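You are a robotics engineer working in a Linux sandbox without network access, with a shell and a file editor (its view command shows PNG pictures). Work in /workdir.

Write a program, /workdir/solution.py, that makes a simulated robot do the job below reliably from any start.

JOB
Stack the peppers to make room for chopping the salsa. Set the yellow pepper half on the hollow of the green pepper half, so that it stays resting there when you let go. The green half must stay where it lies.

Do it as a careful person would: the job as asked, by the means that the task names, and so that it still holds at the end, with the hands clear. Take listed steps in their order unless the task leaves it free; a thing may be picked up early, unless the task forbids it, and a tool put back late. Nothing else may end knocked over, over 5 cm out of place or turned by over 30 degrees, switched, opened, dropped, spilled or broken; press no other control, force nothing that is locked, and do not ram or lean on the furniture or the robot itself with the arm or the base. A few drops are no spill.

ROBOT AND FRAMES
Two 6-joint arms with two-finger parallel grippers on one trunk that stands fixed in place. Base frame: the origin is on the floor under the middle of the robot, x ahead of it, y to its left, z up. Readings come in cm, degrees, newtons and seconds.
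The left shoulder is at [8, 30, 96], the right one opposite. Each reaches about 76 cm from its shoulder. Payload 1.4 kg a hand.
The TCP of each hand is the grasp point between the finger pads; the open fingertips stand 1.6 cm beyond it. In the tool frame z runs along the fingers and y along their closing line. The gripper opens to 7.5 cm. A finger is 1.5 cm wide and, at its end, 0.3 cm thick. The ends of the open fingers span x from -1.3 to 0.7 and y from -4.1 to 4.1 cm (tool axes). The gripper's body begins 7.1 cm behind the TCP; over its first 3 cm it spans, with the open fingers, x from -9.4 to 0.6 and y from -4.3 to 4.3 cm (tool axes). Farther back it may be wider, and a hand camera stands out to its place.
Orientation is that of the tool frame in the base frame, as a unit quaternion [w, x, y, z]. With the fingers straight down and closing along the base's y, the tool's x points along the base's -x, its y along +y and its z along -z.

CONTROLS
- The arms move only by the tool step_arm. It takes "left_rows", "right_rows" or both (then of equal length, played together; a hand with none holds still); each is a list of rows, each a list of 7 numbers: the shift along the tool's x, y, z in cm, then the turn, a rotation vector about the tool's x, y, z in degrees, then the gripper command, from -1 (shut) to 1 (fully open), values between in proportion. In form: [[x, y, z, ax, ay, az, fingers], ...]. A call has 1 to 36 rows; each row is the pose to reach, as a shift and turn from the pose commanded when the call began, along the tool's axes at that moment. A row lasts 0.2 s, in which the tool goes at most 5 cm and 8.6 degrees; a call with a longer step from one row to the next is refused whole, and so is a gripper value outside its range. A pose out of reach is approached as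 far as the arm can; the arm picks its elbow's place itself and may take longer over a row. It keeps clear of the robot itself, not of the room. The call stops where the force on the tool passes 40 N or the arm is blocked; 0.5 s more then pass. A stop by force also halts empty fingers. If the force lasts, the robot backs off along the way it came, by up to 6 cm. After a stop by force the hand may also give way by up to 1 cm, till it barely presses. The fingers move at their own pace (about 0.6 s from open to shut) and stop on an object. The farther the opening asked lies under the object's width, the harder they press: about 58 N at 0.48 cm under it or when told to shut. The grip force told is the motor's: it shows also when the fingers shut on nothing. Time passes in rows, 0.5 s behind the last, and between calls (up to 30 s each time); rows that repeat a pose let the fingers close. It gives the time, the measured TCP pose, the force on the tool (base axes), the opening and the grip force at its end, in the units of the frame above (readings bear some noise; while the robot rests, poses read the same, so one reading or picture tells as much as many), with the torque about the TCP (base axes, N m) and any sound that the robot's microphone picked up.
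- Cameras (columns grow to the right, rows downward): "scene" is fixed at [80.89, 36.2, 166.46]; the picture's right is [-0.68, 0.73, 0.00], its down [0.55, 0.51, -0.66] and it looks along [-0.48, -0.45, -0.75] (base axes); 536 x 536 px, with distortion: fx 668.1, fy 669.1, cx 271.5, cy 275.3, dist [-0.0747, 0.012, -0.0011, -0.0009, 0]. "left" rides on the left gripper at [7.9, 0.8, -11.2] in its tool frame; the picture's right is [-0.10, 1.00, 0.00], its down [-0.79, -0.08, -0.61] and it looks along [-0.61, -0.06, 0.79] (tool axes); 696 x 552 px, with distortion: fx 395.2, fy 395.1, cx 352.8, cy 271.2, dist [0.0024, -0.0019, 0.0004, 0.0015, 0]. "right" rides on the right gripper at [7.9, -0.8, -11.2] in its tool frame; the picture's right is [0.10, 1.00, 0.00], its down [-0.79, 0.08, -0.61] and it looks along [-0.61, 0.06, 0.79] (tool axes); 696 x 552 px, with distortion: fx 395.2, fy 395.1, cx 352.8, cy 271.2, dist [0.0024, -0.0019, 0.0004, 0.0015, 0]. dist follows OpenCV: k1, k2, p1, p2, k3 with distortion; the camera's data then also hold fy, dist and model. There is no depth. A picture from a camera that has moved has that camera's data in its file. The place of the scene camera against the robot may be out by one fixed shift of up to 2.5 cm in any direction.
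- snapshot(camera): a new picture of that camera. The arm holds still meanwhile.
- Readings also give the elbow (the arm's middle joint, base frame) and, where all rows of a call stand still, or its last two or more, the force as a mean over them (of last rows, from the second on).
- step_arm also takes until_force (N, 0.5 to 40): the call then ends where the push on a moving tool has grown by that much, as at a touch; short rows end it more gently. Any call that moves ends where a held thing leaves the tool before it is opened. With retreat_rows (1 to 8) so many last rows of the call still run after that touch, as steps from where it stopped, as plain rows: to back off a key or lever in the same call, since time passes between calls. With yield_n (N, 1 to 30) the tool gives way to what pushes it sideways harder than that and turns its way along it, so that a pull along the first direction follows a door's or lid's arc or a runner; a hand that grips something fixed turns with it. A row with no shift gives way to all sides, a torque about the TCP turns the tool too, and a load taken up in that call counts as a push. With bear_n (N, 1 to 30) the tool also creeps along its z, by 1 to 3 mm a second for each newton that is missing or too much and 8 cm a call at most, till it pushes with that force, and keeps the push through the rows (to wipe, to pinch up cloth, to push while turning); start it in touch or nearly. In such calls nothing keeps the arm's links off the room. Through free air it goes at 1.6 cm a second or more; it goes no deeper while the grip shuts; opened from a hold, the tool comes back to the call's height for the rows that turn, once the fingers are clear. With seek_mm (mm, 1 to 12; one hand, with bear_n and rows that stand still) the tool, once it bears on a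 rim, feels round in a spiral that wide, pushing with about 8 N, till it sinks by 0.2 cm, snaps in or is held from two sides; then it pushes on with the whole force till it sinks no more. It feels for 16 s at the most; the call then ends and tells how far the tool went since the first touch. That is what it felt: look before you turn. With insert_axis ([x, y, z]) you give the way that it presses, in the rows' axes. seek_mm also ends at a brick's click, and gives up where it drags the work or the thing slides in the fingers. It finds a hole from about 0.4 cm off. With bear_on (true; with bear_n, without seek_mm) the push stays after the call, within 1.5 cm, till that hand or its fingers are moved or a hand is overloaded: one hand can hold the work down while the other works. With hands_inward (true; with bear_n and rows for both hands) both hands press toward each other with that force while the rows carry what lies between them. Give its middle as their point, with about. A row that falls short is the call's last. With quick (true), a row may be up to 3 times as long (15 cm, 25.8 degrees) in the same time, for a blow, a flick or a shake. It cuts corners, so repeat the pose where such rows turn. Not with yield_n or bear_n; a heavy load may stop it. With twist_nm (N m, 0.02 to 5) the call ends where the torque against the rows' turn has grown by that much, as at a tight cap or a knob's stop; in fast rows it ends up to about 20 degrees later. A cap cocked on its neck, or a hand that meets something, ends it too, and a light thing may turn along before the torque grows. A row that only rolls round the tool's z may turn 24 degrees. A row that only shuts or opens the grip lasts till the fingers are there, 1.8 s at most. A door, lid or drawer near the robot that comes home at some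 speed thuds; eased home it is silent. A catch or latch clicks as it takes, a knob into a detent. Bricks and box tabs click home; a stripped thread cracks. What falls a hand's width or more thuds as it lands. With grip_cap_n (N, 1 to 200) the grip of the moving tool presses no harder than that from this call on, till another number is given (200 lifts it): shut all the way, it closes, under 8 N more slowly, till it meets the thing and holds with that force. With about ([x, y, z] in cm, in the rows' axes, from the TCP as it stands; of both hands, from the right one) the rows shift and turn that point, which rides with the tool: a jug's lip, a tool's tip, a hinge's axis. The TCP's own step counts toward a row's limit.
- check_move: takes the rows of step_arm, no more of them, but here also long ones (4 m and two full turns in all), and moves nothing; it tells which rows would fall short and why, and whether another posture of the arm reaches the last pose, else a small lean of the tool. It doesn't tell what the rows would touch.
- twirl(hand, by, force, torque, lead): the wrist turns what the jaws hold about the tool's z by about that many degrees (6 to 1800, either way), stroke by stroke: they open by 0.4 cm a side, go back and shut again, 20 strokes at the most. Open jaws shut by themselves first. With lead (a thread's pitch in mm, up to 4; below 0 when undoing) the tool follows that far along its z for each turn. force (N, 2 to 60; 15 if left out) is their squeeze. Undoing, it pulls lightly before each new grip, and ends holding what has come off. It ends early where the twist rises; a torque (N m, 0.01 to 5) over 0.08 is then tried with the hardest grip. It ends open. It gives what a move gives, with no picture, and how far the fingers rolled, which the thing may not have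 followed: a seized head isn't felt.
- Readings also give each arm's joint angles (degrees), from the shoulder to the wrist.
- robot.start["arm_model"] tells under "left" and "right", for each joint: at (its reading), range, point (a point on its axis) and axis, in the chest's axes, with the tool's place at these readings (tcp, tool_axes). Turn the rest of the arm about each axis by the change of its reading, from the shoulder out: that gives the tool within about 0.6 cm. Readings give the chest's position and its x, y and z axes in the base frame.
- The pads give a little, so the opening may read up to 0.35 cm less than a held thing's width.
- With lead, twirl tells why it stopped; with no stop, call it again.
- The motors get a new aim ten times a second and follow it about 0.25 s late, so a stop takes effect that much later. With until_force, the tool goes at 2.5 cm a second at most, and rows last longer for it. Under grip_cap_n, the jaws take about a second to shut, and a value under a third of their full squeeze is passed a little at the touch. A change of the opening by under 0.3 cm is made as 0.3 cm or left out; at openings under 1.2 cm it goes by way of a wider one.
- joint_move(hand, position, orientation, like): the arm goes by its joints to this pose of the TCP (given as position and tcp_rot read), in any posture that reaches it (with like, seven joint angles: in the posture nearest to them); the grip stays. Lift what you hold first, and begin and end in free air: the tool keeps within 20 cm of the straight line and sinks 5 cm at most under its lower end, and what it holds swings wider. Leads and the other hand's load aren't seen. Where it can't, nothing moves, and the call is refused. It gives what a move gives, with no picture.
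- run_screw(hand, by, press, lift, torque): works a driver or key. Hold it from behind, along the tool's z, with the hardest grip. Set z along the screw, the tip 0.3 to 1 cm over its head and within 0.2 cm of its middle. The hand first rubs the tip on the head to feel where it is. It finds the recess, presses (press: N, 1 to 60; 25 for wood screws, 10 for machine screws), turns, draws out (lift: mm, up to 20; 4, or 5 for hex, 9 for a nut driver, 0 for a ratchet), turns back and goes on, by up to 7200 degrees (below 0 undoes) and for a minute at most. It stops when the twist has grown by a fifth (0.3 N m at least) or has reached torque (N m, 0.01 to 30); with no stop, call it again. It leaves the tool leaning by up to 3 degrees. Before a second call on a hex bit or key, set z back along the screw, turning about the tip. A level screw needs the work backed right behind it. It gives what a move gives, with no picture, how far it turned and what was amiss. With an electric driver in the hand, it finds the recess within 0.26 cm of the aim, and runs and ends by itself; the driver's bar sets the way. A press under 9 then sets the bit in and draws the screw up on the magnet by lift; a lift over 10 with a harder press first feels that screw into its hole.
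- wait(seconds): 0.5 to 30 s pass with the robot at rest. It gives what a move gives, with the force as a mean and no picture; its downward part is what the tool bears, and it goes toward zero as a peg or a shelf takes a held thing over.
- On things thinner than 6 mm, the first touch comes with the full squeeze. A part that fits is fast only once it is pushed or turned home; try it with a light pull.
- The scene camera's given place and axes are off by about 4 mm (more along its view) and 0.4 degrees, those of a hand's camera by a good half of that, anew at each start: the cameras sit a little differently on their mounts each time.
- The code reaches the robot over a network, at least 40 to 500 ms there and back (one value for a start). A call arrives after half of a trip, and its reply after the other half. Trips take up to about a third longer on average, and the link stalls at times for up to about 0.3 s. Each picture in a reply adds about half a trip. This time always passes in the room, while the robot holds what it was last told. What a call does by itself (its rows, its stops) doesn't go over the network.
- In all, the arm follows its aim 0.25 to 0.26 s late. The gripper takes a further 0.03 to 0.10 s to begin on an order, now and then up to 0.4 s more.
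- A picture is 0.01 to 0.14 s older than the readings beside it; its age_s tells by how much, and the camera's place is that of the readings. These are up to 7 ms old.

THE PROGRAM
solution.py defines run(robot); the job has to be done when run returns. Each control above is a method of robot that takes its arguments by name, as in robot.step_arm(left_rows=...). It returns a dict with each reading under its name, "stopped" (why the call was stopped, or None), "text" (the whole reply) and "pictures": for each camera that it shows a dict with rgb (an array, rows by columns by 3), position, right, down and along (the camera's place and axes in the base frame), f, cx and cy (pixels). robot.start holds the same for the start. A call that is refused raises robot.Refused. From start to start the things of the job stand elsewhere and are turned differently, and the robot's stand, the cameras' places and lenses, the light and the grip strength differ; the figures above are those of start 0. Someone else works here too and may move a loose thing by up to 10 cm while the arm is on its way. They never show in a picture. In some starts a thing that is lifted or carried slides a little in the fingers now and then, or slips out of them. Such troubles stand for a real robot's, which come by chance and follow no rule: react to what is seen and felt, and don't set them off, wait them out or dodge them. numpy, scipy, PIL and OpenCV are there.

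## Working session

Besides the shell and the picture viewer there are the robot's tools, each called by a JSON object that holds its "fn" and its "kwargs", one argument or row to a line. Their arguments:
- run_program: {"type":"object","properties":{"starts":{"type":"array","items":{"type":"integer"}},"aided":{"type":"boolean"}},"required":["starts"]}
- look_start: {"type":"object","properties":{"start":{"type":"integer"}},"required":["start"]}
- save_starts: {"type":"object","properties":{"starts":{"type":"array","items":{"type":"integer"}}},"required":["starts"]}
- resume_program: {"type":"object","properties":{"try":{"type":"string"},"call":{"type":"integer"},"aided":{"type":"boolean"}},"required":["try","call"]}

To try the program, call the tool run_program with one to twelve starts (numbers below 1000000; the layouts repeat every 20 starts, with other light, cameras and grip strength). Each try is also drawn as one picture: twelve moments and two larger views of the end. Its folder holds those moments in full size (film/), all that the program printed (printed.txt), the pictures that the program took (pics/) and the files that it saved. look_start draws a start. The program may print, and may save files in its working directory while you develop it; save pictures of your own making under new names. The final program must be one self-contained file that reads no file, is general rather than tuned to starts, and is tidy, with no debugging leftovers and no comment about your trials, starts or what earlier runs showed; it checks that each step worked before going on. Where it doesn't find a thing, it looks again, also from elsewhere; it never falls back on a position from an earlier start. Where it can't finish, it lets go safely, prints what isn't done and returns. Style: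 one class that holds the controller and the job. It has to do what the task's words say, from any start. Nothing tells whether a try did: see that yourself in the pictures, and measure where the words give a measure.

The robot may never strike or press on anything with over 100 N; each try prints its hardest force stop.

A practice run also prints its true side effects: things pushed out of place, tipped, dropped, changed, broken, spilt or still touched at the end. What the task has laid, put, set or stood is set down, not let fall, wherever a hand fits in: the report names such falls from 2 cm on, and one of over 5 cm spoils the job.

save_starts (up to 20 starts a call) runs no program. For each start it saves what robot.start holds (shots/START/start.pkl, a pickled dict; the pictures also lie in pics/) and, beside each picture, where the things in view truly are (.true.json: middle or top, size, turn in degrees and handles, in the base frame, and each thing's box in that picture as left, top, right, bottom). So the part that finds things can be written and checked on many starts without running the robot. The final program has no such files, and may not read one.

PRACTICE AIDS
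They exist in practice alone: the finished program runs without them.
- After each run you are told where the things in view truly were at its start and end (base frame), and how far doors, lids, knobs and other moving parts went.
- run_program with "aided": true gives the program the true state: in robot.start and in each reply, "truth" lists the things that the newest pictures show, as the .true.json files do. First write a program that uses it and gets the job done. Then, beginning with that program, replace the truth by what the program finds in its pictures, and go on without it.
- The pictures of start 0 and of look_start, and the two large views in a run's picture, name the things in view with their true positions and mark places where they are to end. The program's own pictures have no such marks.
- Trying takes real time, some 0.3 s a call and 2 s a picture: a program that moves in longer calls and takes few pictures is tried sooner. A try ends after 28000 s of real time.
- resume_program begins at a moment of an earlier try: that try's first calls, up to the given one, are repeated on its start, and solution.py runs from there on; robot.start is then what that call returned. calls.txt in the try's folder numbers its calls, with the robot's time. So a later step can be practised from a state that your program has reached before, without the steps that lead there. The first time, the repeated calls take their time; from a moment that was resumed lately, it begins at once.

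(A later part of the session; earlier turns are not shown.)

{"fn": "run_program", "kwargs": {
  "starts": [410000,411021,412042,413063,414084,415105,416126,417147,418168,419189,420210,421231]
}}

```text
start 410000: the program ran to its end; ended at 117 s after 58 calls; force stops 0; side effects: none; picture: runs/057_start410000/film.png
truly, at the start (base frame, cm): yellow pepper half middle [50.3, 12.1, 91.5], turned -176.0 degrees; green pepper half middle [52.2, -13.9, 91.8], turned -53.0 degrees; kitchen scale middle [54.0, -72.0, 90.9], turned -86.0 degrees
truly, at the end (base frame, cm): yellow pepper half middle [52.2, -13.7, 94.6], turned -75.0 degrees; green pepper half middle [52.2, -13.9, 91.8], turned -53.0 degrees; teaspoon middle [46.0, 70.0, 90.7], turned -82.0 degrees; kitchen scale tare button middle [45.8, -78.1, 91.9], slid to -0.0 (shut 0.0, open 0.2); kitchen scale middle [54.0, -72.0, 90.9], turned -86.0 degrees; pastry brush middle [54.0, 72.0, 90.6], turned -75.0 degrees
truly, parts that move: kitchen scale tare button slides from 0 (shut) to 2 (open) mm: -0 at the start, -0 to -0 on the way, -0 at the end
The yellow half rests on the hollow of the green half.

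start 411021: the program ran to its end; ended at 62 s after 34 calls; force stops 0; side effects: none; picture: runs/057_start411021/film.png
truly, at the start (base frame, cm): yellow pepper half middle [53.6, 23.0, 91.5], turned 10.0 degrees; green pepper half middle [45.3, -3.7, 91.8], turned -73.0 degrees; kitchen scale tare button middle [45.8, -73.1, 91.9], slid to -0.0 (shut 0.0, open 0.2); kitchen scale middle [54.0, -67.0, 90.9], turned -86.0 degrees
truly, at the end (base frame, cm): yellow pepper half middle [46.1, -4.6, 94.7], turned 12.0 degrees; green pepper half middle [45.4, -3.7, 91.8], turned -73.0 degrees; kitchen scale tare button middle [45.8, -73.1, 91.9], slid to -0.0 (shut 0.0, open 0.2); kitchen scale middle [54.0, -67.0, 90.9], turned -86.0 degrees; top pan unit pan drawer middle [54.6, -65.4, 77.0], slid to 0.0 (shut 0.0, open 47.5)
truly, parts that move: kitchen scale tare button slides from 0 (shut) to 2 (open) mm: -0 at the start, -0 to -0 on the way, -0 at the end; top pan unit pan drawer slides from 0 (shut) to 475 (open) mm: 0 at the start, 0 to 0 on the way, 0 at the end
The yellow half rests on the hollow of the green half.

start 412042: the program ran to its end; ended at 59 s after 33 calls; force stops 0; side effects: none; picture: runs/057_start412042/film.png
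truly, at the start (base frame, cm): yellow pepper half middle [59.3, 23.6, 91.5], turned -118.0 degrees; green pepper half middle [57.1, 0.5, 91.8], turned 46.0 degrees; left middle cupboard door middle [39.9, 32.2, 50.5], turned to 0.0 degrees (shut 0.0, open 108.0); right middle cupboard door middle [39.9, -12.6, 50.5], turned to 0.0 degrees (shut 0.0, open 108.0)
truly, at the end (base frame, cm): yellow pepper half middle [57.1, 0.6, 94.6], turned -117.0 degrees; green pepper half middle [57.1, 0.5, 91.8], turned 46.0 degrees; kitchen scale tare button middle [50.8, -78.1, 91.9], slid to -0.0 (shut 0.0, open 0.2); kitchen scale middle [59.0, -72.0, 90.9], turned -86.0 degrees
truly, parts that move: left middle cupboard door turns from 0 (shut) to 108 (open) degrees: 0 at the start, 0 to 0 on the way, 0 at the end; right middle cupboard door turns from 0 (shut) to 108 (open) degrees: 0 at the start, 0 to 0 on the way, 0 at the end; kitchen scale tare button slides from 0 (shut) to 2 (open) mm: -0 at the start, -0 to -0 on the way, -0 at the end
The yellow half rests on the hollow of the green half.

start 413063: the program ran to its end; ended at 97 s after 50 calls; force stops 0; side effects: none; picture: runs/057_start413063/film.png
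truly, at the start (base frame, cm): yellow pepper half middle [67.0, 7.4, 91.5], turned -58.0 degrees; green pepper half middle [54.4, -10.9, 91.8], turned -76.0 degrees; teaspoon middle [61.0, 55.0, 90.7], turned -82.0 degrees; pastry brush middle [69.0, 57.0, 90.6], turned -75.0 degrees; right middle cupboard door middle [49.9, -27.6, 50.5], turned to 0.0 degrees (shut 0.0, open 108.0); left middle cupboard door middle [49.9, 17.2, 50.5], turned to 0.0 degrees (shut 0.0, open 108.0); stock cube middle [82.9, -24.4, 92.3], turned -90.0 degrees; pepper bowl middle [83.7, -30.8, 93.7], turned -90.0 degrees
truly, at the end (base frame, cm): yellow pepper half middle [54.5, -11.0, 94.6], turned -61.0 degrees; green pepper half middle [54.4, -10.9, 91.8], turned -75.0 degrees; teaspoon middle [61.0, 55.0, 90.7], turned -82.0 degrees
truly, parts that move: right middle cupboard door turns from 0 (shut) to 108 (open) degrees: 0 at the start, 0 to 0 on the way, 0 at the end; left middle cupboard door turns from 0 (shut) to 108 (open) degrees: 0 at the start, 0 to 0 on the way, 0 at the end
The yellow half rests on the hollow of the green half.

start 414084: the program ran to its end; ended at 59 s after 28 calls; force stops 0; side effects: none; picture: runs/057_start414084/film.png
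truly, at the start (base frame, cm): yellow pepper half middle [53.6, 27.6, 91.5], turned 70.0 degrees; green pepper half middle [51.4, 4.4, 91.8], turned -120.0 degrees; kitchen scale tare button middle [45.8, -73.1, 91.9], slid to -0.0 (shut 0.0, open 0.2); kitchen scale middle [54.0, -67.0, 90.9], turned -86.0 degrees; top pan unit pan drawer middle [54.6, -65.4, 77.0], slid to 0.0 (shut 0.0, open 47.5)
truly, at the end (base frame, cm): yellow pepper half middle [51.7, 4.3, 94.7], turned 59.0 degrees; green pepper half middle [51.4, 4.4, 91.8], turned -121.0 degrees; kitchen scale middle [54.0, -67.0, 90.9], turned -86.0 degrees; top pan unit pan drawer middle [54.6, -65.4, 77.0], slid to 0.0 (shut 0.0, open 47.5)
truly, parts that move: kitchen scale tare button slides from 0 (shut) to 2 (open) mm: -0 at the start, -0 to -0 on the way, -0 at the end; top pan unit pan drawer slides from 0 (shut) to 475 (open) mm: 0 at the start, 0 to 0 on the way, 0 at the end
The yellow half rests on the hollow of the green half.

start 415105: the program ran to its end; ended at 67 s after 33 calls; force stops 0; side effects: none; picture: runs/057_start415105/film.png
truly, at the start (base frame, cm): yellow pepper half middle [49.9, 24.7, 91.5], turned -53.0 degrees; green pepper half middle [42.4, -13.4, 91.8], turned -24.0 degrees; kitchen scale middle [54.0, -72.0, 90.9], turned -86.0 degrees
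truly, at the end (base frame, cm): yellow pepper half middle [42.8, -13.6, 94.7], turned -123.0 degrees; green pepper half middle [42.4, -13.5, 91.8], turned -23.0 degrees; teaspoon middle [46.0, 70.0, 90.7], turned -82.0 degrees; kitchen scale tare button middle [45.8, -78.1, 91.9], slid to -0.0 (shut 0.0, open 0.2); pastry brush middle [54.0, 72.0, 90.6], turned -75.0 degrees; kitchen scale middle [54.0, -72.0, 90.9], turned -86.0 degrees
truly, parts that move: kitchen scale tare button slides from 0 (shut) to 2 (open) mm: -0 at the start, -0 to -0 on the way, -0 at the end
The yellow half rests on the hollow of the green half.

start 416126: the program ran to its end; ended at 94 s after 59 calls; force stops 0; side effects: none; picture: runs/057_start416126/film.png
truly, at the start (base frame, cm): yellow pepper half middle [42.1, 14.8, 91.5], turned -91.0 degrees; green pepper half middle [50.8, -10.8, 91.8], turned -83.0 degrees; kitchen scale middle [54.0, -72.0, 90.9], turned -86.0 degrees
truly, at the end (base frame, cm): yellow pepper half middle [51.4, -10.3, 94.7], turned -47.0 degrees; green pepper half middle [50.8, -10.8, 91.8], turned -82.0 degrees; teaspoon middle [46.0, 70.0, 90.7], turned -82.0 degrees; kitchen scale tare button middle [45.8, -78.1, 91.9], slid to -0.0 (shut 0.0, open 0.2); kitchen scale middle [54.0, -72.0, 90.9], turned -86.0 degrees
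truly, parts that move: kitchen scale tare button slides from 0 (shut) to 2 (open) mm: -0 at the start, -0 to -0 on the way, -0 at the end
The yellow half rests on the hollow of the green half.

start 417147: the program ran to its end; ended at 120 s after 53 calls; force stops 0; side effects: none; picture: runs/057_start417147/film.png
truly, at the start (base frame, cm): yellow pepper half middle [50.8, 6.8, 91.5], turned 162.0 degrees; green pepper half middle [48.7, -7.5, 91.8], turned 12.0 degrees; pastry brush middle [54.0, 67.0, 90.6], turned -75.0 degrees; kitchen scale middle [54.0, -77.0, 90.9], turned -86.0 degrees
truly, at the end (base frame, cm): yellow pepper half middle [48.7, -7.3, 94.7], turned 154.0 degrees; green pepper half middle [48.7, -7.5, 91.8], turned 12.0 degrees; pastry brush middle [54.0, 67.0, 90.6], turned -75.0 degrees; kitchen scale tare button middle [45.8, -83.1, 91.9], slid to -0.0 (shut 0.0, open 0.2); kitchen scale middle [54.0, -77.0, 90.9], turned -86.0 degrees
truly, parts that move: kitchen scale tare button slides from 0 (shut) to 2 (open) mm: -0 at the start, -0 to -0 on the way, -0 at the end
The yellow half rests on the hollow of the green half.

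start 418168: the program ran to its end; ended at 54 s after 28 calls; force stops 0; side effects: none; picture: runs/057_start418168/film.png
truly, at the start (base frame, cm): yellow pepper half middle [42.6, 5.7, 91.5], turned -174.0 degrees; green pepper half middle [44.0, -7.8, 91.8], turned 171.0 degrees; kitchen scale tare button middle [45.8, -78.1, 91.9], slid to -0.0 (shut 0.0, open 0.2); kitchen scale middle [54.0, -72.0, 90.9], turned -86.0 degrees
truly, at the end (base frame, cm): yellow pepper half middle [43.9, -8.0, 94.6], turned -136.0 degrees; green pepper half middle [44.0, -7.8, 91.8], turned 171.0 degrees; kitchen scale tare button middle [45.8, -78.1, 91.9], slid to -0.0 (shut 0.0, open 0.2); kitchen scale middle [54.0, -72.0, 90.9], turned -86.0 degrees
truly, parts that move: kitchen scale tare button slides from 0 (shut) to 2 (open) mm: -0 at the start, -0 to -0 on the way, -0 at the end
The yellow half rests on the hollow of the green half.

start 419189: the program ran to its end; ended at 53 s after 28 calls; force stops 0; side effects: none; picture: runs/057_start419189/film.png
truly, at the start (base frame, cm): yellow pepper half middle [52.5, 27.4, 91.5], turned -78.0 degrees; green pepper half middle [43.8, 1.3, 91.8], turned -97.0 degrees; kitchen scale tare button middle [45.8, -73.1, 91.9], slid to -0.0 (shut 0.0, open 0.2); kitchen scale middle [54.0, -67.0, 90.9], turned -86.0 degrees; top pan unit pan drawer middle [54.6, -65.4, 77.0], slid to 0.0 (shut 0.0, open 47.5)
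truly, at the end (base frame, cm): yellow pepper half middle [44.6, 1.0, 94.8], turned -119.0 degrees; green pepper half middle [43.9, 1.3, 91.8], turned -97.0 degrees; kitchen scale tare button middle [45.8, -73.1, 91.9], slid to -0.0 (shut 0.0, open 0.2); teaspoon middle [46.0, 75.0, 90.7], turned -82.0 degrees; kitchen scale middle [54.0, -67.0, 90.9], turned -86.0 degrees; pastry brush middle [54.0, 77.0, 90.6], turned -75.0 degrees; top pan unit pan drawer middle [54.6, -65.4, 77.0], slid to 0.0 (shut 0.0, open 47.5)
truly, parts that move: kitchen scale tare button slides from 0 (shut) to 2 (open) mm: -0 at the start, -0 to -0 on the way, -0 at the end; top pan unit pan drawer slides from 0 (shut) to 475 (open) mm: 0 at the start, 0 to 0 on the way, 0 at the end
The yellow half rests on the hollow of the green half.

start 420210: the program ran to its end; ended at 59 s after 34 calls; force stops 0; side effects: none; picture: runs/057_start420210/film.png
truly, at the start (base frame, cm): yellow pepper half middle [49.0, 8.3, 91.5], turned 105.0 degrees; green pepper half middle [47.8, -17.4, 91.8], turned -148.0 degrees; kitchen scale middle [54.0, -72.0, 90.9], turned -86.0 degrees
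truly, at the end (base frame, cm): yellow pepper half middle [47.5, -17.7, 94.7], turned 104.0 degrees; green pepper half middle [47.8, -17.5, 91.8], turned -148.0 degrees; kitchen scale tare button middle [45.8, -78.1, 91.9], slid to -0.0 (shut 0.0, open 0.2); pastry brush middle [54.0, 72.0, 90.6], turned -75.0 degrees; kitchen scale middle [54.0, -72.0, 90.9], turned -86.0 degrees
truly, parts that move: kitchen scale tare button slides from 0 (shut) to 2 (open) mm: -0 at the start, -0 to -0 on the way, -0 at the end
The yellow half rests on the hollow of the green half.

start 421231: the program ran to its end; ended at 56 s after 31 calls; force stops 0; side effects: none; picture: runs/057_start421231/film.png
truly, at the start (base frame, cm): yellow pepper half middle [38.6, 9.4, 91.5], turned 156.0 degrees; green pepper half middle [40.7, -2.1, 91.8], turned 58.0 degrees; kitchen scale middle [54.0, -72.0, 90.9], turned -86.0 degrees
truly, at the end (base frame, cm): yellow pepper half middle [40.5, -2.0, 94.6], turned 155.0 degrees; green pepper half middle [40.7, -2.1, 91.8], turned 58.0 degrees; kitchen scale tare button middle [45.8, -78.1, 91.9], slid to -0.0 (shut 0.0, open 0.2); pastry brush middle [54.0, 72.0, 90.6], turned -75.0 degrees; kitchen scale middle [54.0, -72.0, 90.9], turned -86.0 degrees
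truly, parts that move: kitchen scale tare button slides from 0 (shut) to 2 (open) mm: -0 at the start, -0 to -0 on the way, -0 at the end
The yellow half rests on the hollow of the green half.
```

View /workdir/runs/057_start411021/film.png

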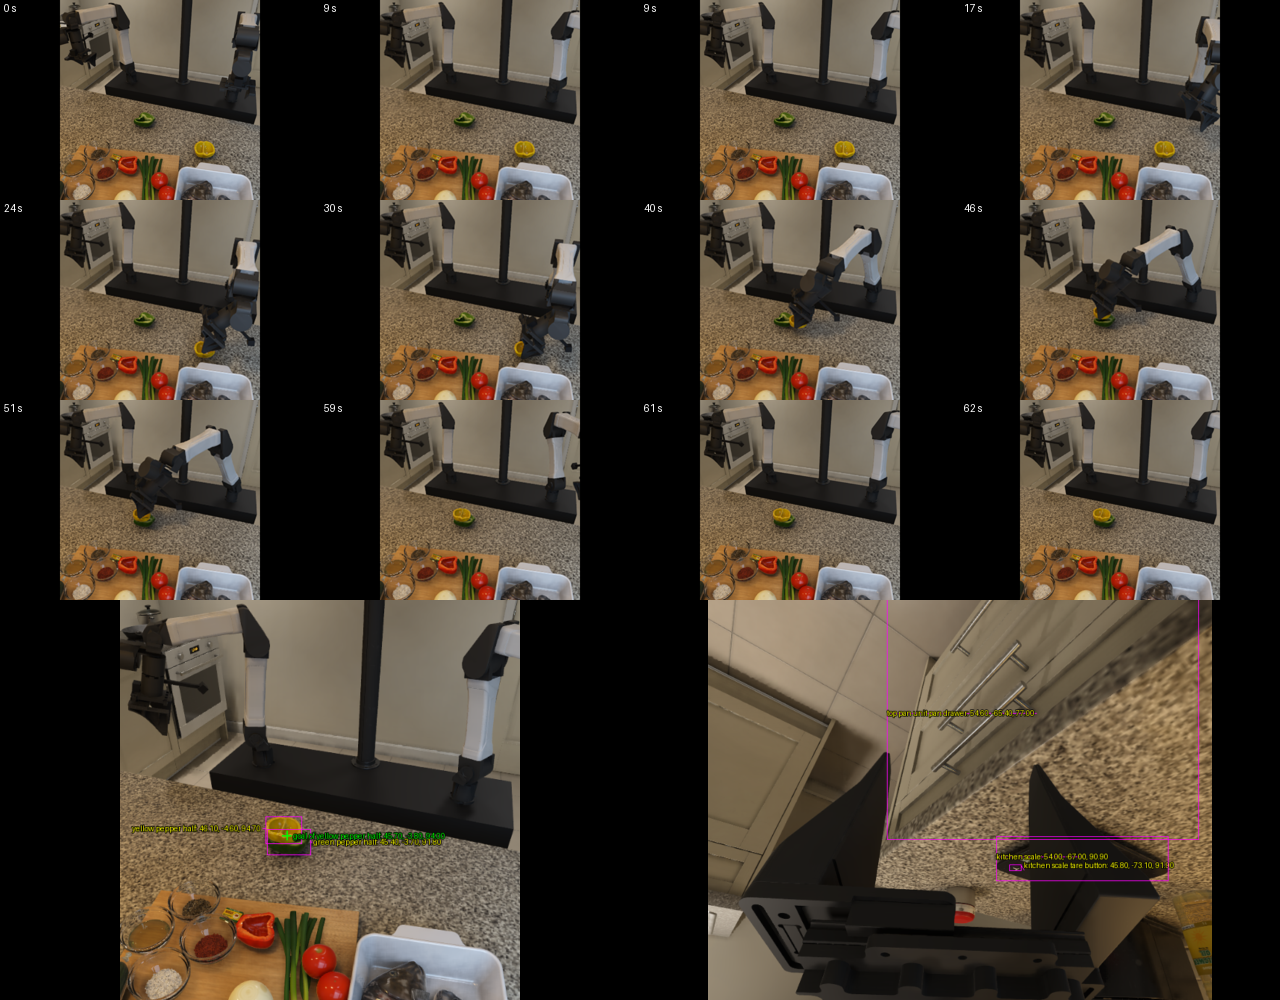

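```bash
cd /workdir; ls runs/057_start411021/pics runs/057_start411021/film; cat runs/057_start411021/calls.txt | cut -c1-200
```

```text
runs/057_start411021/film:
00_0s.png
01_9s.png
02_9s.png
03_17s.png
04_24s.png
05_30s.png
06_40s.png
07_46s.png
08_51s.png
09_59s.png
10_61s.png
11_62s.png

runs/057_start411021/pics:
000_left.json
000_left.png
000_right.json
000_right.png
000_scene.json
000_scene.png
004_scene.json
004_scene.png
008_left.json
008_left.png
011_left.json
011_left.png
015_left.json
015_left.png
018_left.json
018_left.png
022_left.json
022_left.png
026_left.json
026_left.png
028_left.json
028_left.png
031_left.json
031_left.png
038_left.json
038_left.png
042_scene.json
042_scene.png
1 4.9 s step_arm
2 8.9 s step_arm
3 9.0 s snapshot
4 16.7 s step_arm
5 19.3 s step_arm
6 19.4 s snapshot
7 23.7 s step_arm
8 23.8 s snapshot
9 26.1 s step_arm
10 26.9 s step_arm
11 27.7 s step_arm
12 27.8 s snapshot
13 30.1 s step_arm
14 30.2 s snapshot
15 33.3 s step_arm
16 34.1 s step_arm
17 34.9 s step_arm
18 35.0 s snapshot
19 39.8 s step_arm
20 41.0 s step_arm
21 41.1 s snapshot
22 44.1 s step_arm
23 44.1 s snapshot
24 45.7 s step_arm
25 45.8 s snapshot
26 47.3 s step_arm
27 48.2 s step_arm
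28 49.8 s step_arm
29 51.2 s step_arm
30 52.8 s step_arm
31 52.9 s snapshot
32 58.7 s step_arm
33 61.3 s step_arm
34 61.4 s snapshot
```

```bash
cd /workdir; python - <<'E'
import cv2,glob,numpy as np
ims=[]
for s in (411021,419189,416126):
    p=sorted(glob.glob(f'runs/057_start{s}/pics/*_left.png')+glob.glob(f'runs/057_start{s}/pics/*_right.png'))[-1]
    im=cv2.imread(p)[20:400,130:570]; cv2.putText(im,str(s),(5,20),0,0.6,(0,0,255),2); ims.append(im)
cv2.imwrite('dev/o.png',np.hstack(ims))
E
```

```text
(no output)
```

View /workdir/dev/o.png

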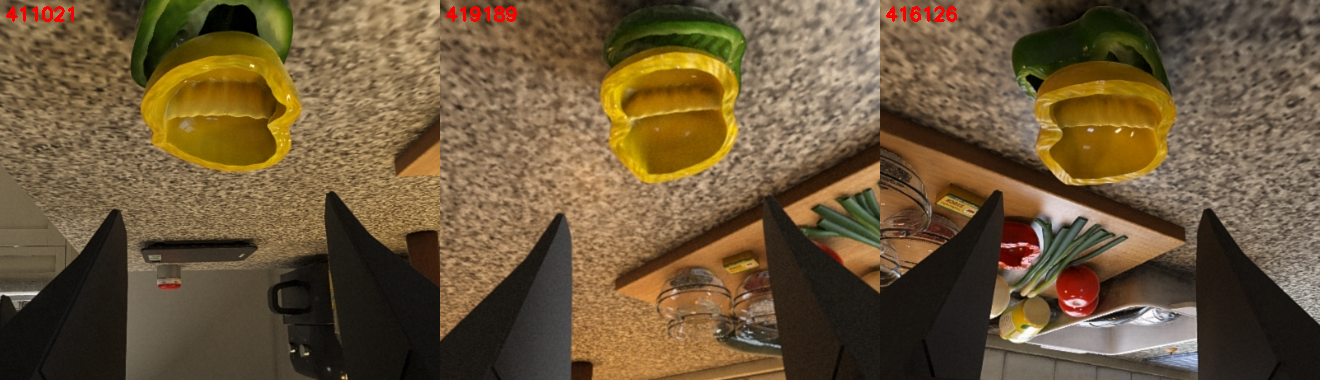

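{"fn": "run_program", "kwargs": {
  "starts": [422252,423273,424294,425315,426336,427357,428378,429399,430403,431412,432418,433421]
}}

```text
start 422252: the program ran to its end; ended at 92 s after 51 calls; force stops 0; side effects: none; picture: runs/058_start422252/film.png
truly, at the start (base frame, cm): yellow pepper half middle [57.4, 0.7, 91.5], turned 103.0 degrees; green pepper half middle [46.4, -3.3, 91.8], turned 71.0 degrees; left middle cupboard door middle [39.9, 27.2, 50.5], turned to 0.0 degrees (shut 0.0, open 108.0); right middle cupboard door middle [39.9, -17.6, 50.5], turned to 0.0 degrees (shut 0.0, open 108.0)
truly, at the end (base frame, cm): yellow pepper half middle [46.3, -3.1, 94.7], turned 103.0 degrees; green pepper half middle [46.5, -3.2, 91.8], turned 71.0 degrees; kitchen scale tare button middle [50.8, -83.1, 91.9], slid to -0.0 (shut 0.0, open 0.2)
truly, parts that move: left middle cupboard door turns from 0 (shut) to 108 (open) degrees: 0 at the start, 0 to 0 on the way, 0 at the end; right middle cupboard door turns from 0 (shut) to 108 (open) degrees: 0 at the start, 0 to 0 on the way, 0 at the end; kitchen scale tare button slides from 0 (shut) to 2 (open) mm: -0 at the start, -0 to -0 on the way, -0 at the end
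The yellow half rests on the hollow of the green half.

start 423273: the program ran to its end; ended at 56 s after 33 calls; force stops 0; side effects: none; picture: runs/058_start423273/film.png
truly, at the start (base frame, cm): yellow pepper half middle [52.8, 4.8, 91.5], turned -145.0 degrees; green pepper half middle [47.3, -10.7, 91.8], turned 147.0 degrees; teaspoon middle [51.0, 65.0, 90.7], turned -82.0 degrees; left middle cupboard door middle [39.9, 27.2, 50.5], turned to 0.0 degrees (shut 0.0, open 108.0); right middle cupboard door middle [39.9, -17.6, 50.5], turned to 0.0 degrees (shut 0.0, open 108.0); pepper bowl middle [73.7, -20.8, 93.7], turned -90.0 degrees
truly, at the end (base frame, cm): yellow pepper half middle [47.4, -11.0, 94.6], turned -137.0 degrees; green pepper half middle [47.3, -10.7, 91.8], turned 147.0 degrees; teaspoon middle [51.0, 65.0, 90.7], turned -82.0 degrees; pastry brush middle [59.0, 67.0, 90.6], turned -75.0 degrees; kitchen scale tare button middle [50.8, -83.1, 91.9], slid to -0.0 (shut 0.0, open 0.2)
truly, parts that move: left middle cupboard door turns from 0 (shut) to 108 (open) degrees: 0 at the start, 0 to 0 on the way, 0 at the end; right middle cupboard door turns from 0 (shut) to 108 (open) degrees: 0 at the start, 0 to 0 on the way, 0 at the end; kitchen scale tare button slides from 0 (shut) to 2 (open) mm: -0 at the start, -0 to -0 on the way, -0 at the end
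The yellow half rests on the hollow of the green half.

start 424294: the program ran to its end; ended at 100 s after 58 calls; force stops 0; side effects: none; picture: runs/058_start424294/film.png
truly, at the start (base frame, cm): yellow pepper half middle [51.2, 9.0, 91.5], turned -146.0 degrees; green pepper half middle [45.3, -18.6, 91.8], turned -85.0 degrees; pastry brush middle [54.0, 67.0, 90.6], turned -75.0 degrees; kitchen scale middle [54.0, -77.0, 90.9], turned -86.0 degrees
truly, at the end (base frame, cm): yellow pepper half middle [45.9, -18.7, 94.7], turned -91.0 degrees; green pepper half middle [45.3, -18.6, 91.8], turned -85.0 degrees; kitchen scale tare button middle [45.8, -83.1, 91.9], slid to -0.0 (shut 0.0, open 0.2); kitchen scale middle [54.0, -77.0, 90.9], turned -86.0 degrees
truly, parts that move: kitchen scale tare button slides from 0 (shut) to 2 (open) mm: -0 at the start, -0 to -0 on the way, -0 at the end
The yellow half rests on the hollow of the green half.

start 425315: the program ran to its end; ended at 57 s after 33 calls; force stops 0; side effects: none; picture: runs/058_start425315/film.png
truly, at the start (base frame, cm): yellow pepper half middle [36.3, 13.4, 91.5], turned 177.0 degrees; green pepper half middle [40.2, -8.6, 91.8], turned -73.0 degrees; kitchen scale middle [54.0, -72.0, 90.9], turned -86.0 degrees
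truly, at the end (base frame, cm): yellow pepper half middle [40.6, -8.9, 94.7], turned -164.0 degrees; green pepper half middle [40.4, -8.8, 91.8], turned -73.0 degrees; kitchen scale tare button middle [45.8, -78.1, 91.9], slid to -0.0 (shut 0.0, open 0.2); kitchen scale middle [54.0, -72.0, 90.9], turned -86.0 degrees
truly, parts that move: kitchen scale tare button slides from 0 (shut) to 2 (open) mm: -0 at the start, -0 to -0 on the way, -0 at the end
The yellow half rests on the hollow of the green half.

start 426336: the program ran to its end; ended at 95 s after 55 calls; force stops 0; side effects: none; picture: runs/058_start426336/film.png
truly, at the start (base frame, cm): yellow pepper half middle [51.1, 10.7, 91.5], turned 75.0 degrees; green pepper half middle [50.8, -19.3, 91.8], turned 94.0 degrees; right middle cupboard door middle [44.9, -22.6, 50.5], turned to 0.0 degrees (shut 0.0, open 108.0); left middle cupboard door middle [44.9, 22.2, 50.5], turned to 0.0 degrees (shut 0.0, open 108.0)
truly, at the end (base frame, cm): yellow pepper half middle [50.8, -19.1, 94.6], turned 97.0 degrees; green pepper half middle [50.8, -19.2, 91.8], turned 95.0 degrees
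truly, parts that move: right middle cupboard door turns from 0 (shut) to 108 (open) degrees: 0 at the start, 0 to 0 on the way, 0 at the end; left middle cupboard door turns from 0 (shut) to 108 (open) degrees: 0 at the start, 0 to 0 on the way, 0 at the end
The yellow half rests on the hollow of the green half.

start 427357: the program ran to its end; ended at 60 s after 35 calls; force stops 0; side effects: none; picture: runs/058_start427357/film.png
truly, at the start (base frame, cm): yellow pepper half middle [57.8, 15.0, 91.5], turned 69.0 degrees; green pepper half middle [49.7, -11.1, 91.8], turned 130.0 degrees; left middle cupboard door middle [44.9, 32.2, 50.5], turned to 0.0 degrees (shut 0.0, open 108.0); right middle cupboard door middle [44.9, -12.6, 50.5], turned to 0.0 degrees (shut 0.0, open 108.0)
truly, at the end (base frame, cm): yellow pepper half middle [49.6, -11.3, 94.6], turned 57.0 degrees; green pepper half middle [49.6, -11.1, 91.8], turned 130.0 degrees; teaspoon middle [56.0, 70.0, 90.7], turned -82.0 degrees; kitchen scale tare button middle [55.8, -78.1, 91.9], slid to -0.0 (shut 0.0, open 0.2)
truly, parts that move: left middle cupboard door turns from 0 (shut) to 108 (open) degrees: 0 at the start, 0 to 0 on the way, 0 at the end; right middle cupboard door turns from 0 (shut) to 108 (open) degrees: 0 at the start, 0 to 0 on the way, 0 at the end; kitchen scale tare button slides from 0 (shut) to 2 (open) mm: -0 at the start, -0 to -0 on the way, -0 at the end
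The yellow half rests on the hollow of the green half.

start 428378: the program ran to its end; ended at 149 s after 82 calls; force stops 0; side effects: none; picture: runs/058_start428378/film.png
truly, at the start (base frame, cm): yellow pepper half middle [63.2, 7.2, 91.5], turned -56.0 degrees; green pepper half middle [50.2, -21.4, 91.8], turned -145.0 degrees; teaspoon middle [61.0, 55.0, 90.7], turned -82.0 degrees; pastry brush middle [69.0, 57.0, 90.6], turned -75.0 degrees; left middle cupboard door middle [49.9, 17.2, 50.5], turned to 0.0 degrees (shut 0.0, open 108.0); right middle cupboard door middle [49.9, -27.6, 50.5], turned to 0.0 degrees (shut 0.0, open 108.0)
truly, at the end (base frame, cm): yellow pepper half middle [50.6, -21.1, 94.6], turned -69.0 degrees; green pepper half middle [50.1, -21.5, 91.8], turned -145.0 degrees
truly, parts that move: left middle cupboard door turns from 0 (shut) to 108 (open) degrees: 0 at the start, 0 to 0 on the way, 0 at the end; right middle cupboard door turns from 0 (shut) to 108 (open) degrees: 0 at the start, 0 to 0 on the way, 0 at the end
A step failed: the fingers do not line up with the yellow half.
The yellow half rests on the hollow of the green half.

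start 429399: the program ran to its end; ended at 60 s after 34 calls; force stops 0; side effects: none; picture: runs/058_start429399/film.png
truly, at the start (base frame, cm): yellow pepper half middle [48.1, 1.3, 91.5], turned 58.0 degrees; green pepper half middle [43.8, -14.6, 91.8], turned 164.0 degrees; pastry brush middle [54.0, 67.0, 90.6], turned -75.0 degrees
truly, at the end (base frame, cm): yellow pepper half middle [43.6, -15.0, 94.7], turned 40.0 degrees; green pepper half middle [43.7, -14.7, 91.8], turned 163.0 degrees; kitchen scale tare button middle [45.8, -83.1, 91.9], slid to -0.0 (shut 0.0, open 0.2); kitchen scale middle [54.0, -77.0, 90.9], turned -86.0 degrees
truly, parts that move: kitchen scale tare button slides from 0 (shut) to 2 (open) mm: -0 at the start, -0 to -0 on the way, -0 at the end
The yellow half rests on the hollow of the green half.

start 430403: the program ran to its end; ended at 96 s after 55 calls; force stops 0; side effects: none; picture: runs/058_start430403/film.png
truly, at the start (base frame, cm): yellow pepper half middle [67.0, 7.4, 91.5], turned -58.0 degrees; green pepper half middle [54.4, -10.9, 91.8], turned -76.0 degrees; teaspoon middle [61.0, 55.0, 90.7], turned -82.0 degrees; pastry brush middle [69.0, 57.0, 90.6], turned -75.0 degrees; right middle cupboard door middle [49.9, -27.6, 50.5], turned to 0.0 degrees (shut 0.0, open 108.0); left middle cupboard door middle [49.9, 17.2, 50.5], turned to 0.0 degrees (shut 0.0, open 108.0); stock cube middle [82.9, -24.4, 92.3], turned -90.0 degrees; pepper bowl middle [83.7, -30.8, 93.7], turned -90.0 degrees
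truly, at the end (base frame, cm): yellow pepper half middle [54.6, -11.0, 94.7], turned -90.0 degrees; green pepper half middle [54.4, -10.9, 91.8], turned -75.0 degrees; teaspoon middle [61.0, 55.0, 90.7], turned -82.0 degrees
truly, parts that move: right middle cupboard door turns from 0 (shut) to 108 (open) degrees: 0 at the start, 0 to 0 on the way, 0 at the end; left middle cupboard door turns from 0 (shut) to 108 (open) degrees: 0 at the start, 0 to 0 on the way, 0 at the end
The yellow half rests on the hollow of the green half.

start 431412: the program ran to its end; ended at 111 s after 57 calls; force stops 0; side effects: none; picture: runs/058_start431412/film.png
truly, at the start (base frame, cm): yellow pepper half middle [57.4, 0.7, 91.5], turned 103.0 degrees; green pepper half middle [46.4, -3.3, 91.8], turned 71.0 degrees; left middle cupboard door middle [39.9, 27.2, 50.5], turned to 0.0 degrees (shut 0.0, open 108.0); right middle cupboard door middle [39.9, -17.6, 50.5], turned to 0.0 degrees (shut 0.0, open 108.0); pepper bowl middle [73.7, -20.8, 93.7], turned -90.0 degrees; stock cube middle [72.9, -14.4, 92.3], turned -90.0 degrees
truly, at the end (base frame, cm): yellow pepper half middle [46.4, -3.6, 94.6], turned 52.0 degrees; green pepper half middle [46.5, -3.3, 91.8], turned 71.0 degrees; teaspoon middle [51.0, 65.0, 90.7], turned -82.0 degrees; pastry brush middle [59.0, 67.0, 90.6], turned -75.0 degrees; kitchen scale tare button middle [50.8, -83.1, 91.9], slid to -0.0 (shut 0.0, open 0.2)
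truly, parts that move: left middle cupboard door turns from 0 (shut) to 108 (open) degrees: 0 at the start, 0 to 0 on the way, 0 at the end; right middle cupboard door turns from 0 (shut) to 108 (open) degrees: 0 at the start, 0 to 0 on the way, 0 at the end; kitchen scale tare button slides from 0 (shut) to 2 (open) mm: -0 at the start, -0 to -0 on the way, -0 at the end
The yellow half rests on the hollow of the green half.

start 432418: the program ran to its end; ended at 105 s after 47 calls; force stops 0; side effects: none; picture: runs/058_start432418/film.png
truly, at the start (base frame, cm): yellow pepper half middle [63.2, 7.2, 91.5], turned -56.0 degrees; green pepper half middle [50.2, -21.4, 91.8], turned -145.0 degrees; teaspoon middle [61.0, 55.0, 90.7], turned -82.0 degrees; pastry brush middle [69.0, 57.0, 90.6], turned -75.0 degrees; left middle cupboard door middle [49.9, 17.2, 50.5], turned to 0.0 degrees (shut 0.0, open 108.0); right middle cupboard door middle [49.9, -27.6, 50.5], turned to 0.0 degrees (shut 0.0, open 108.0)
truly, at the end (base frame, cm): yellow pepper half middle [49.7, -21.7, 94.7], turned -58.0 degrees; green pepper half middle [50.1, -21.5, 91.8], turned -145.0 degrees; teaspoon middle [61.0, 55.0, 90.7], turned -82.0 degrees
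truly, parts that move: left middle cupboard door turns from 0 (shut) to 108 (open) degrees: 0 at the start, 0 to 0 on the way, 0 at the end; right middle cupboard door turns from 0 (shut) to 108 (open) degrees: 0 at the start, 0 to 0 on the way, 0 at the end
The yellow half rests on the hollow of the green half.

start 433421: the program ran to its end; ended at 58 s after 32 calls; force stops 0; side effects: none; picture: runs/058_start433421/film.png
truly, at the start (base frame, cm): yellow pepper half middle [53.6, 23.0, 91.5], turned 10.0 degrees; green pepper half middle [45.3, -3.7, 91.8], turned -73.0 degrees; kitchen scale middle [54.0, -67.0, 90.9], turned -86.0 degrees
truly, at the end (base frame, cm): yellow pepper half middle [45.7, -4.0, 94.7], turned 13.0 degrees; green pepper half middle [45.3, -3.8, 91.8], turned -73.0 degrees; kitchen scale tare button middle [45.8, -73.1, 91.9], slid to -0.0 (shut 0.0, open 0.2); teaspoon middle [46.0, 75.0, 90.7], turned -82.0 degrees; kitchen scale middle [54.0, -67.0, 90.9], turned -86.0 degrees; pastry brush middle [54.0, 77.0, 90.6], turned -75.0 degrees; top pan unit pan drawer middle [54.6, -65.4, 77.0], slid to 0.0 (shut 0.0, open 47.5)
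truly, parts that move: top pan unit pan drawer slides from 0 (shut) to 475 (open) mm: 0 at the start, 0 to 0 on the way, 0 at the end; kitchen scale tare button slides from 0 (shut) to 2 (open) mm: -0 at the start, -0 to -0 on the way, -0 at the end
The yellow half rests on the hollow of the green half.
```

View /workdir/runs/058_start428378/film.png

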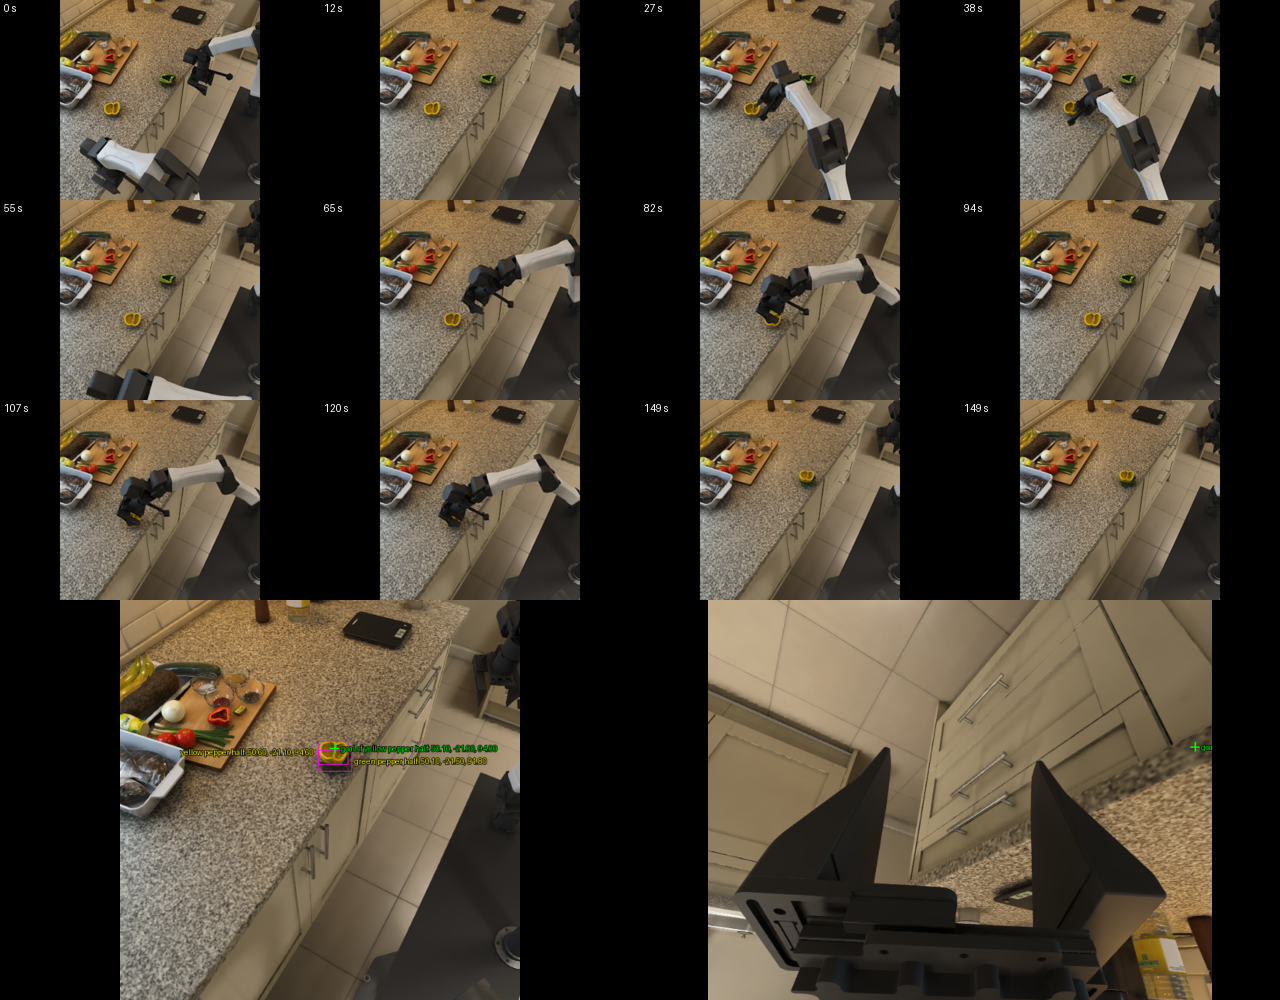

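```bash
cd /workdir; cmp solution.py runs/058_start428378/solution.py && cmp solution.py runs/057_start410000/solution.py && echo same; cat runs/058_start428378/calls.txt | head -45 | tr '\n' ';'; ls runs/058_start428378/pics/*.png | xargs -n1 basename | tr '\n' ' '; echo; cat runs/05[78]_*/printed.txt | sort | uniq -c
```

```text
same
1 2.1 s step_arm;2 6.0 s step_arm;3 8.0 s step_arm;4 12.0 s step_arm;5 12.2 s snapshot;6 19.7 s step_arm;7 22.7 s step_arm;8 22.9 s snapshot;9 26.8 s step_arm;10 29.1 s step_arm;11 30.0 s step_arm;12 31.0 s step_arm;13 31.2 s snapshot;14 33.0 s step_arm;15 34.2 s step_arm;16 35.3 s step_arm;17 35.5 s snapshot;18 38.5 s step_arm;19 42.6 s step_arm;20 45.2 s step_arm;21 47.5 s step_arm;22 47.7 s snapshot;23 49.1 s step_arm;24 54.7 s step_arm;25 58.2 s step_arm;26 58.4 s snapshot;27 65.3 s step_arm;28 67.4 s step_arm;29 67.7 s snapshot;30 71.1 s step_arm;31 72.0 s step_arm;32 72.2 s snapshot;33 73.7 s step_arm;34 74.9 s step_arm;35 75.8 s step_arm;36 76.8 s step_arm;37 77.0 s snapshot;38 78.4 s step_arm;39 78.7 s snapshot;40 80.1 s step_arm;41 80.3 s snapshot;42 82.4 s step_arm;43 83.9 s step_arm;44 85.6 s step_arm;45 85.8 s snapshot;000_left.png 000_right.png 000_scene.png 007_scene.png 011_left.png 017_left.png 022_left.png 029_left.png 034_scene.png 038_right.png 042_right.png 048_right.png 050_right.png 052_right.png 057_right.png 061_scene.png 065_right.png 070_right.png 072_right.png 076_right.png 079_right.png 082_right.png 085_right.png 090_right.png 092_right.png 099_right.png 102_scene.png 
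      1 A step failed: the fingers do not line up with the yellow half.
     24 The yellow half rests on the hollow of the green half.
```

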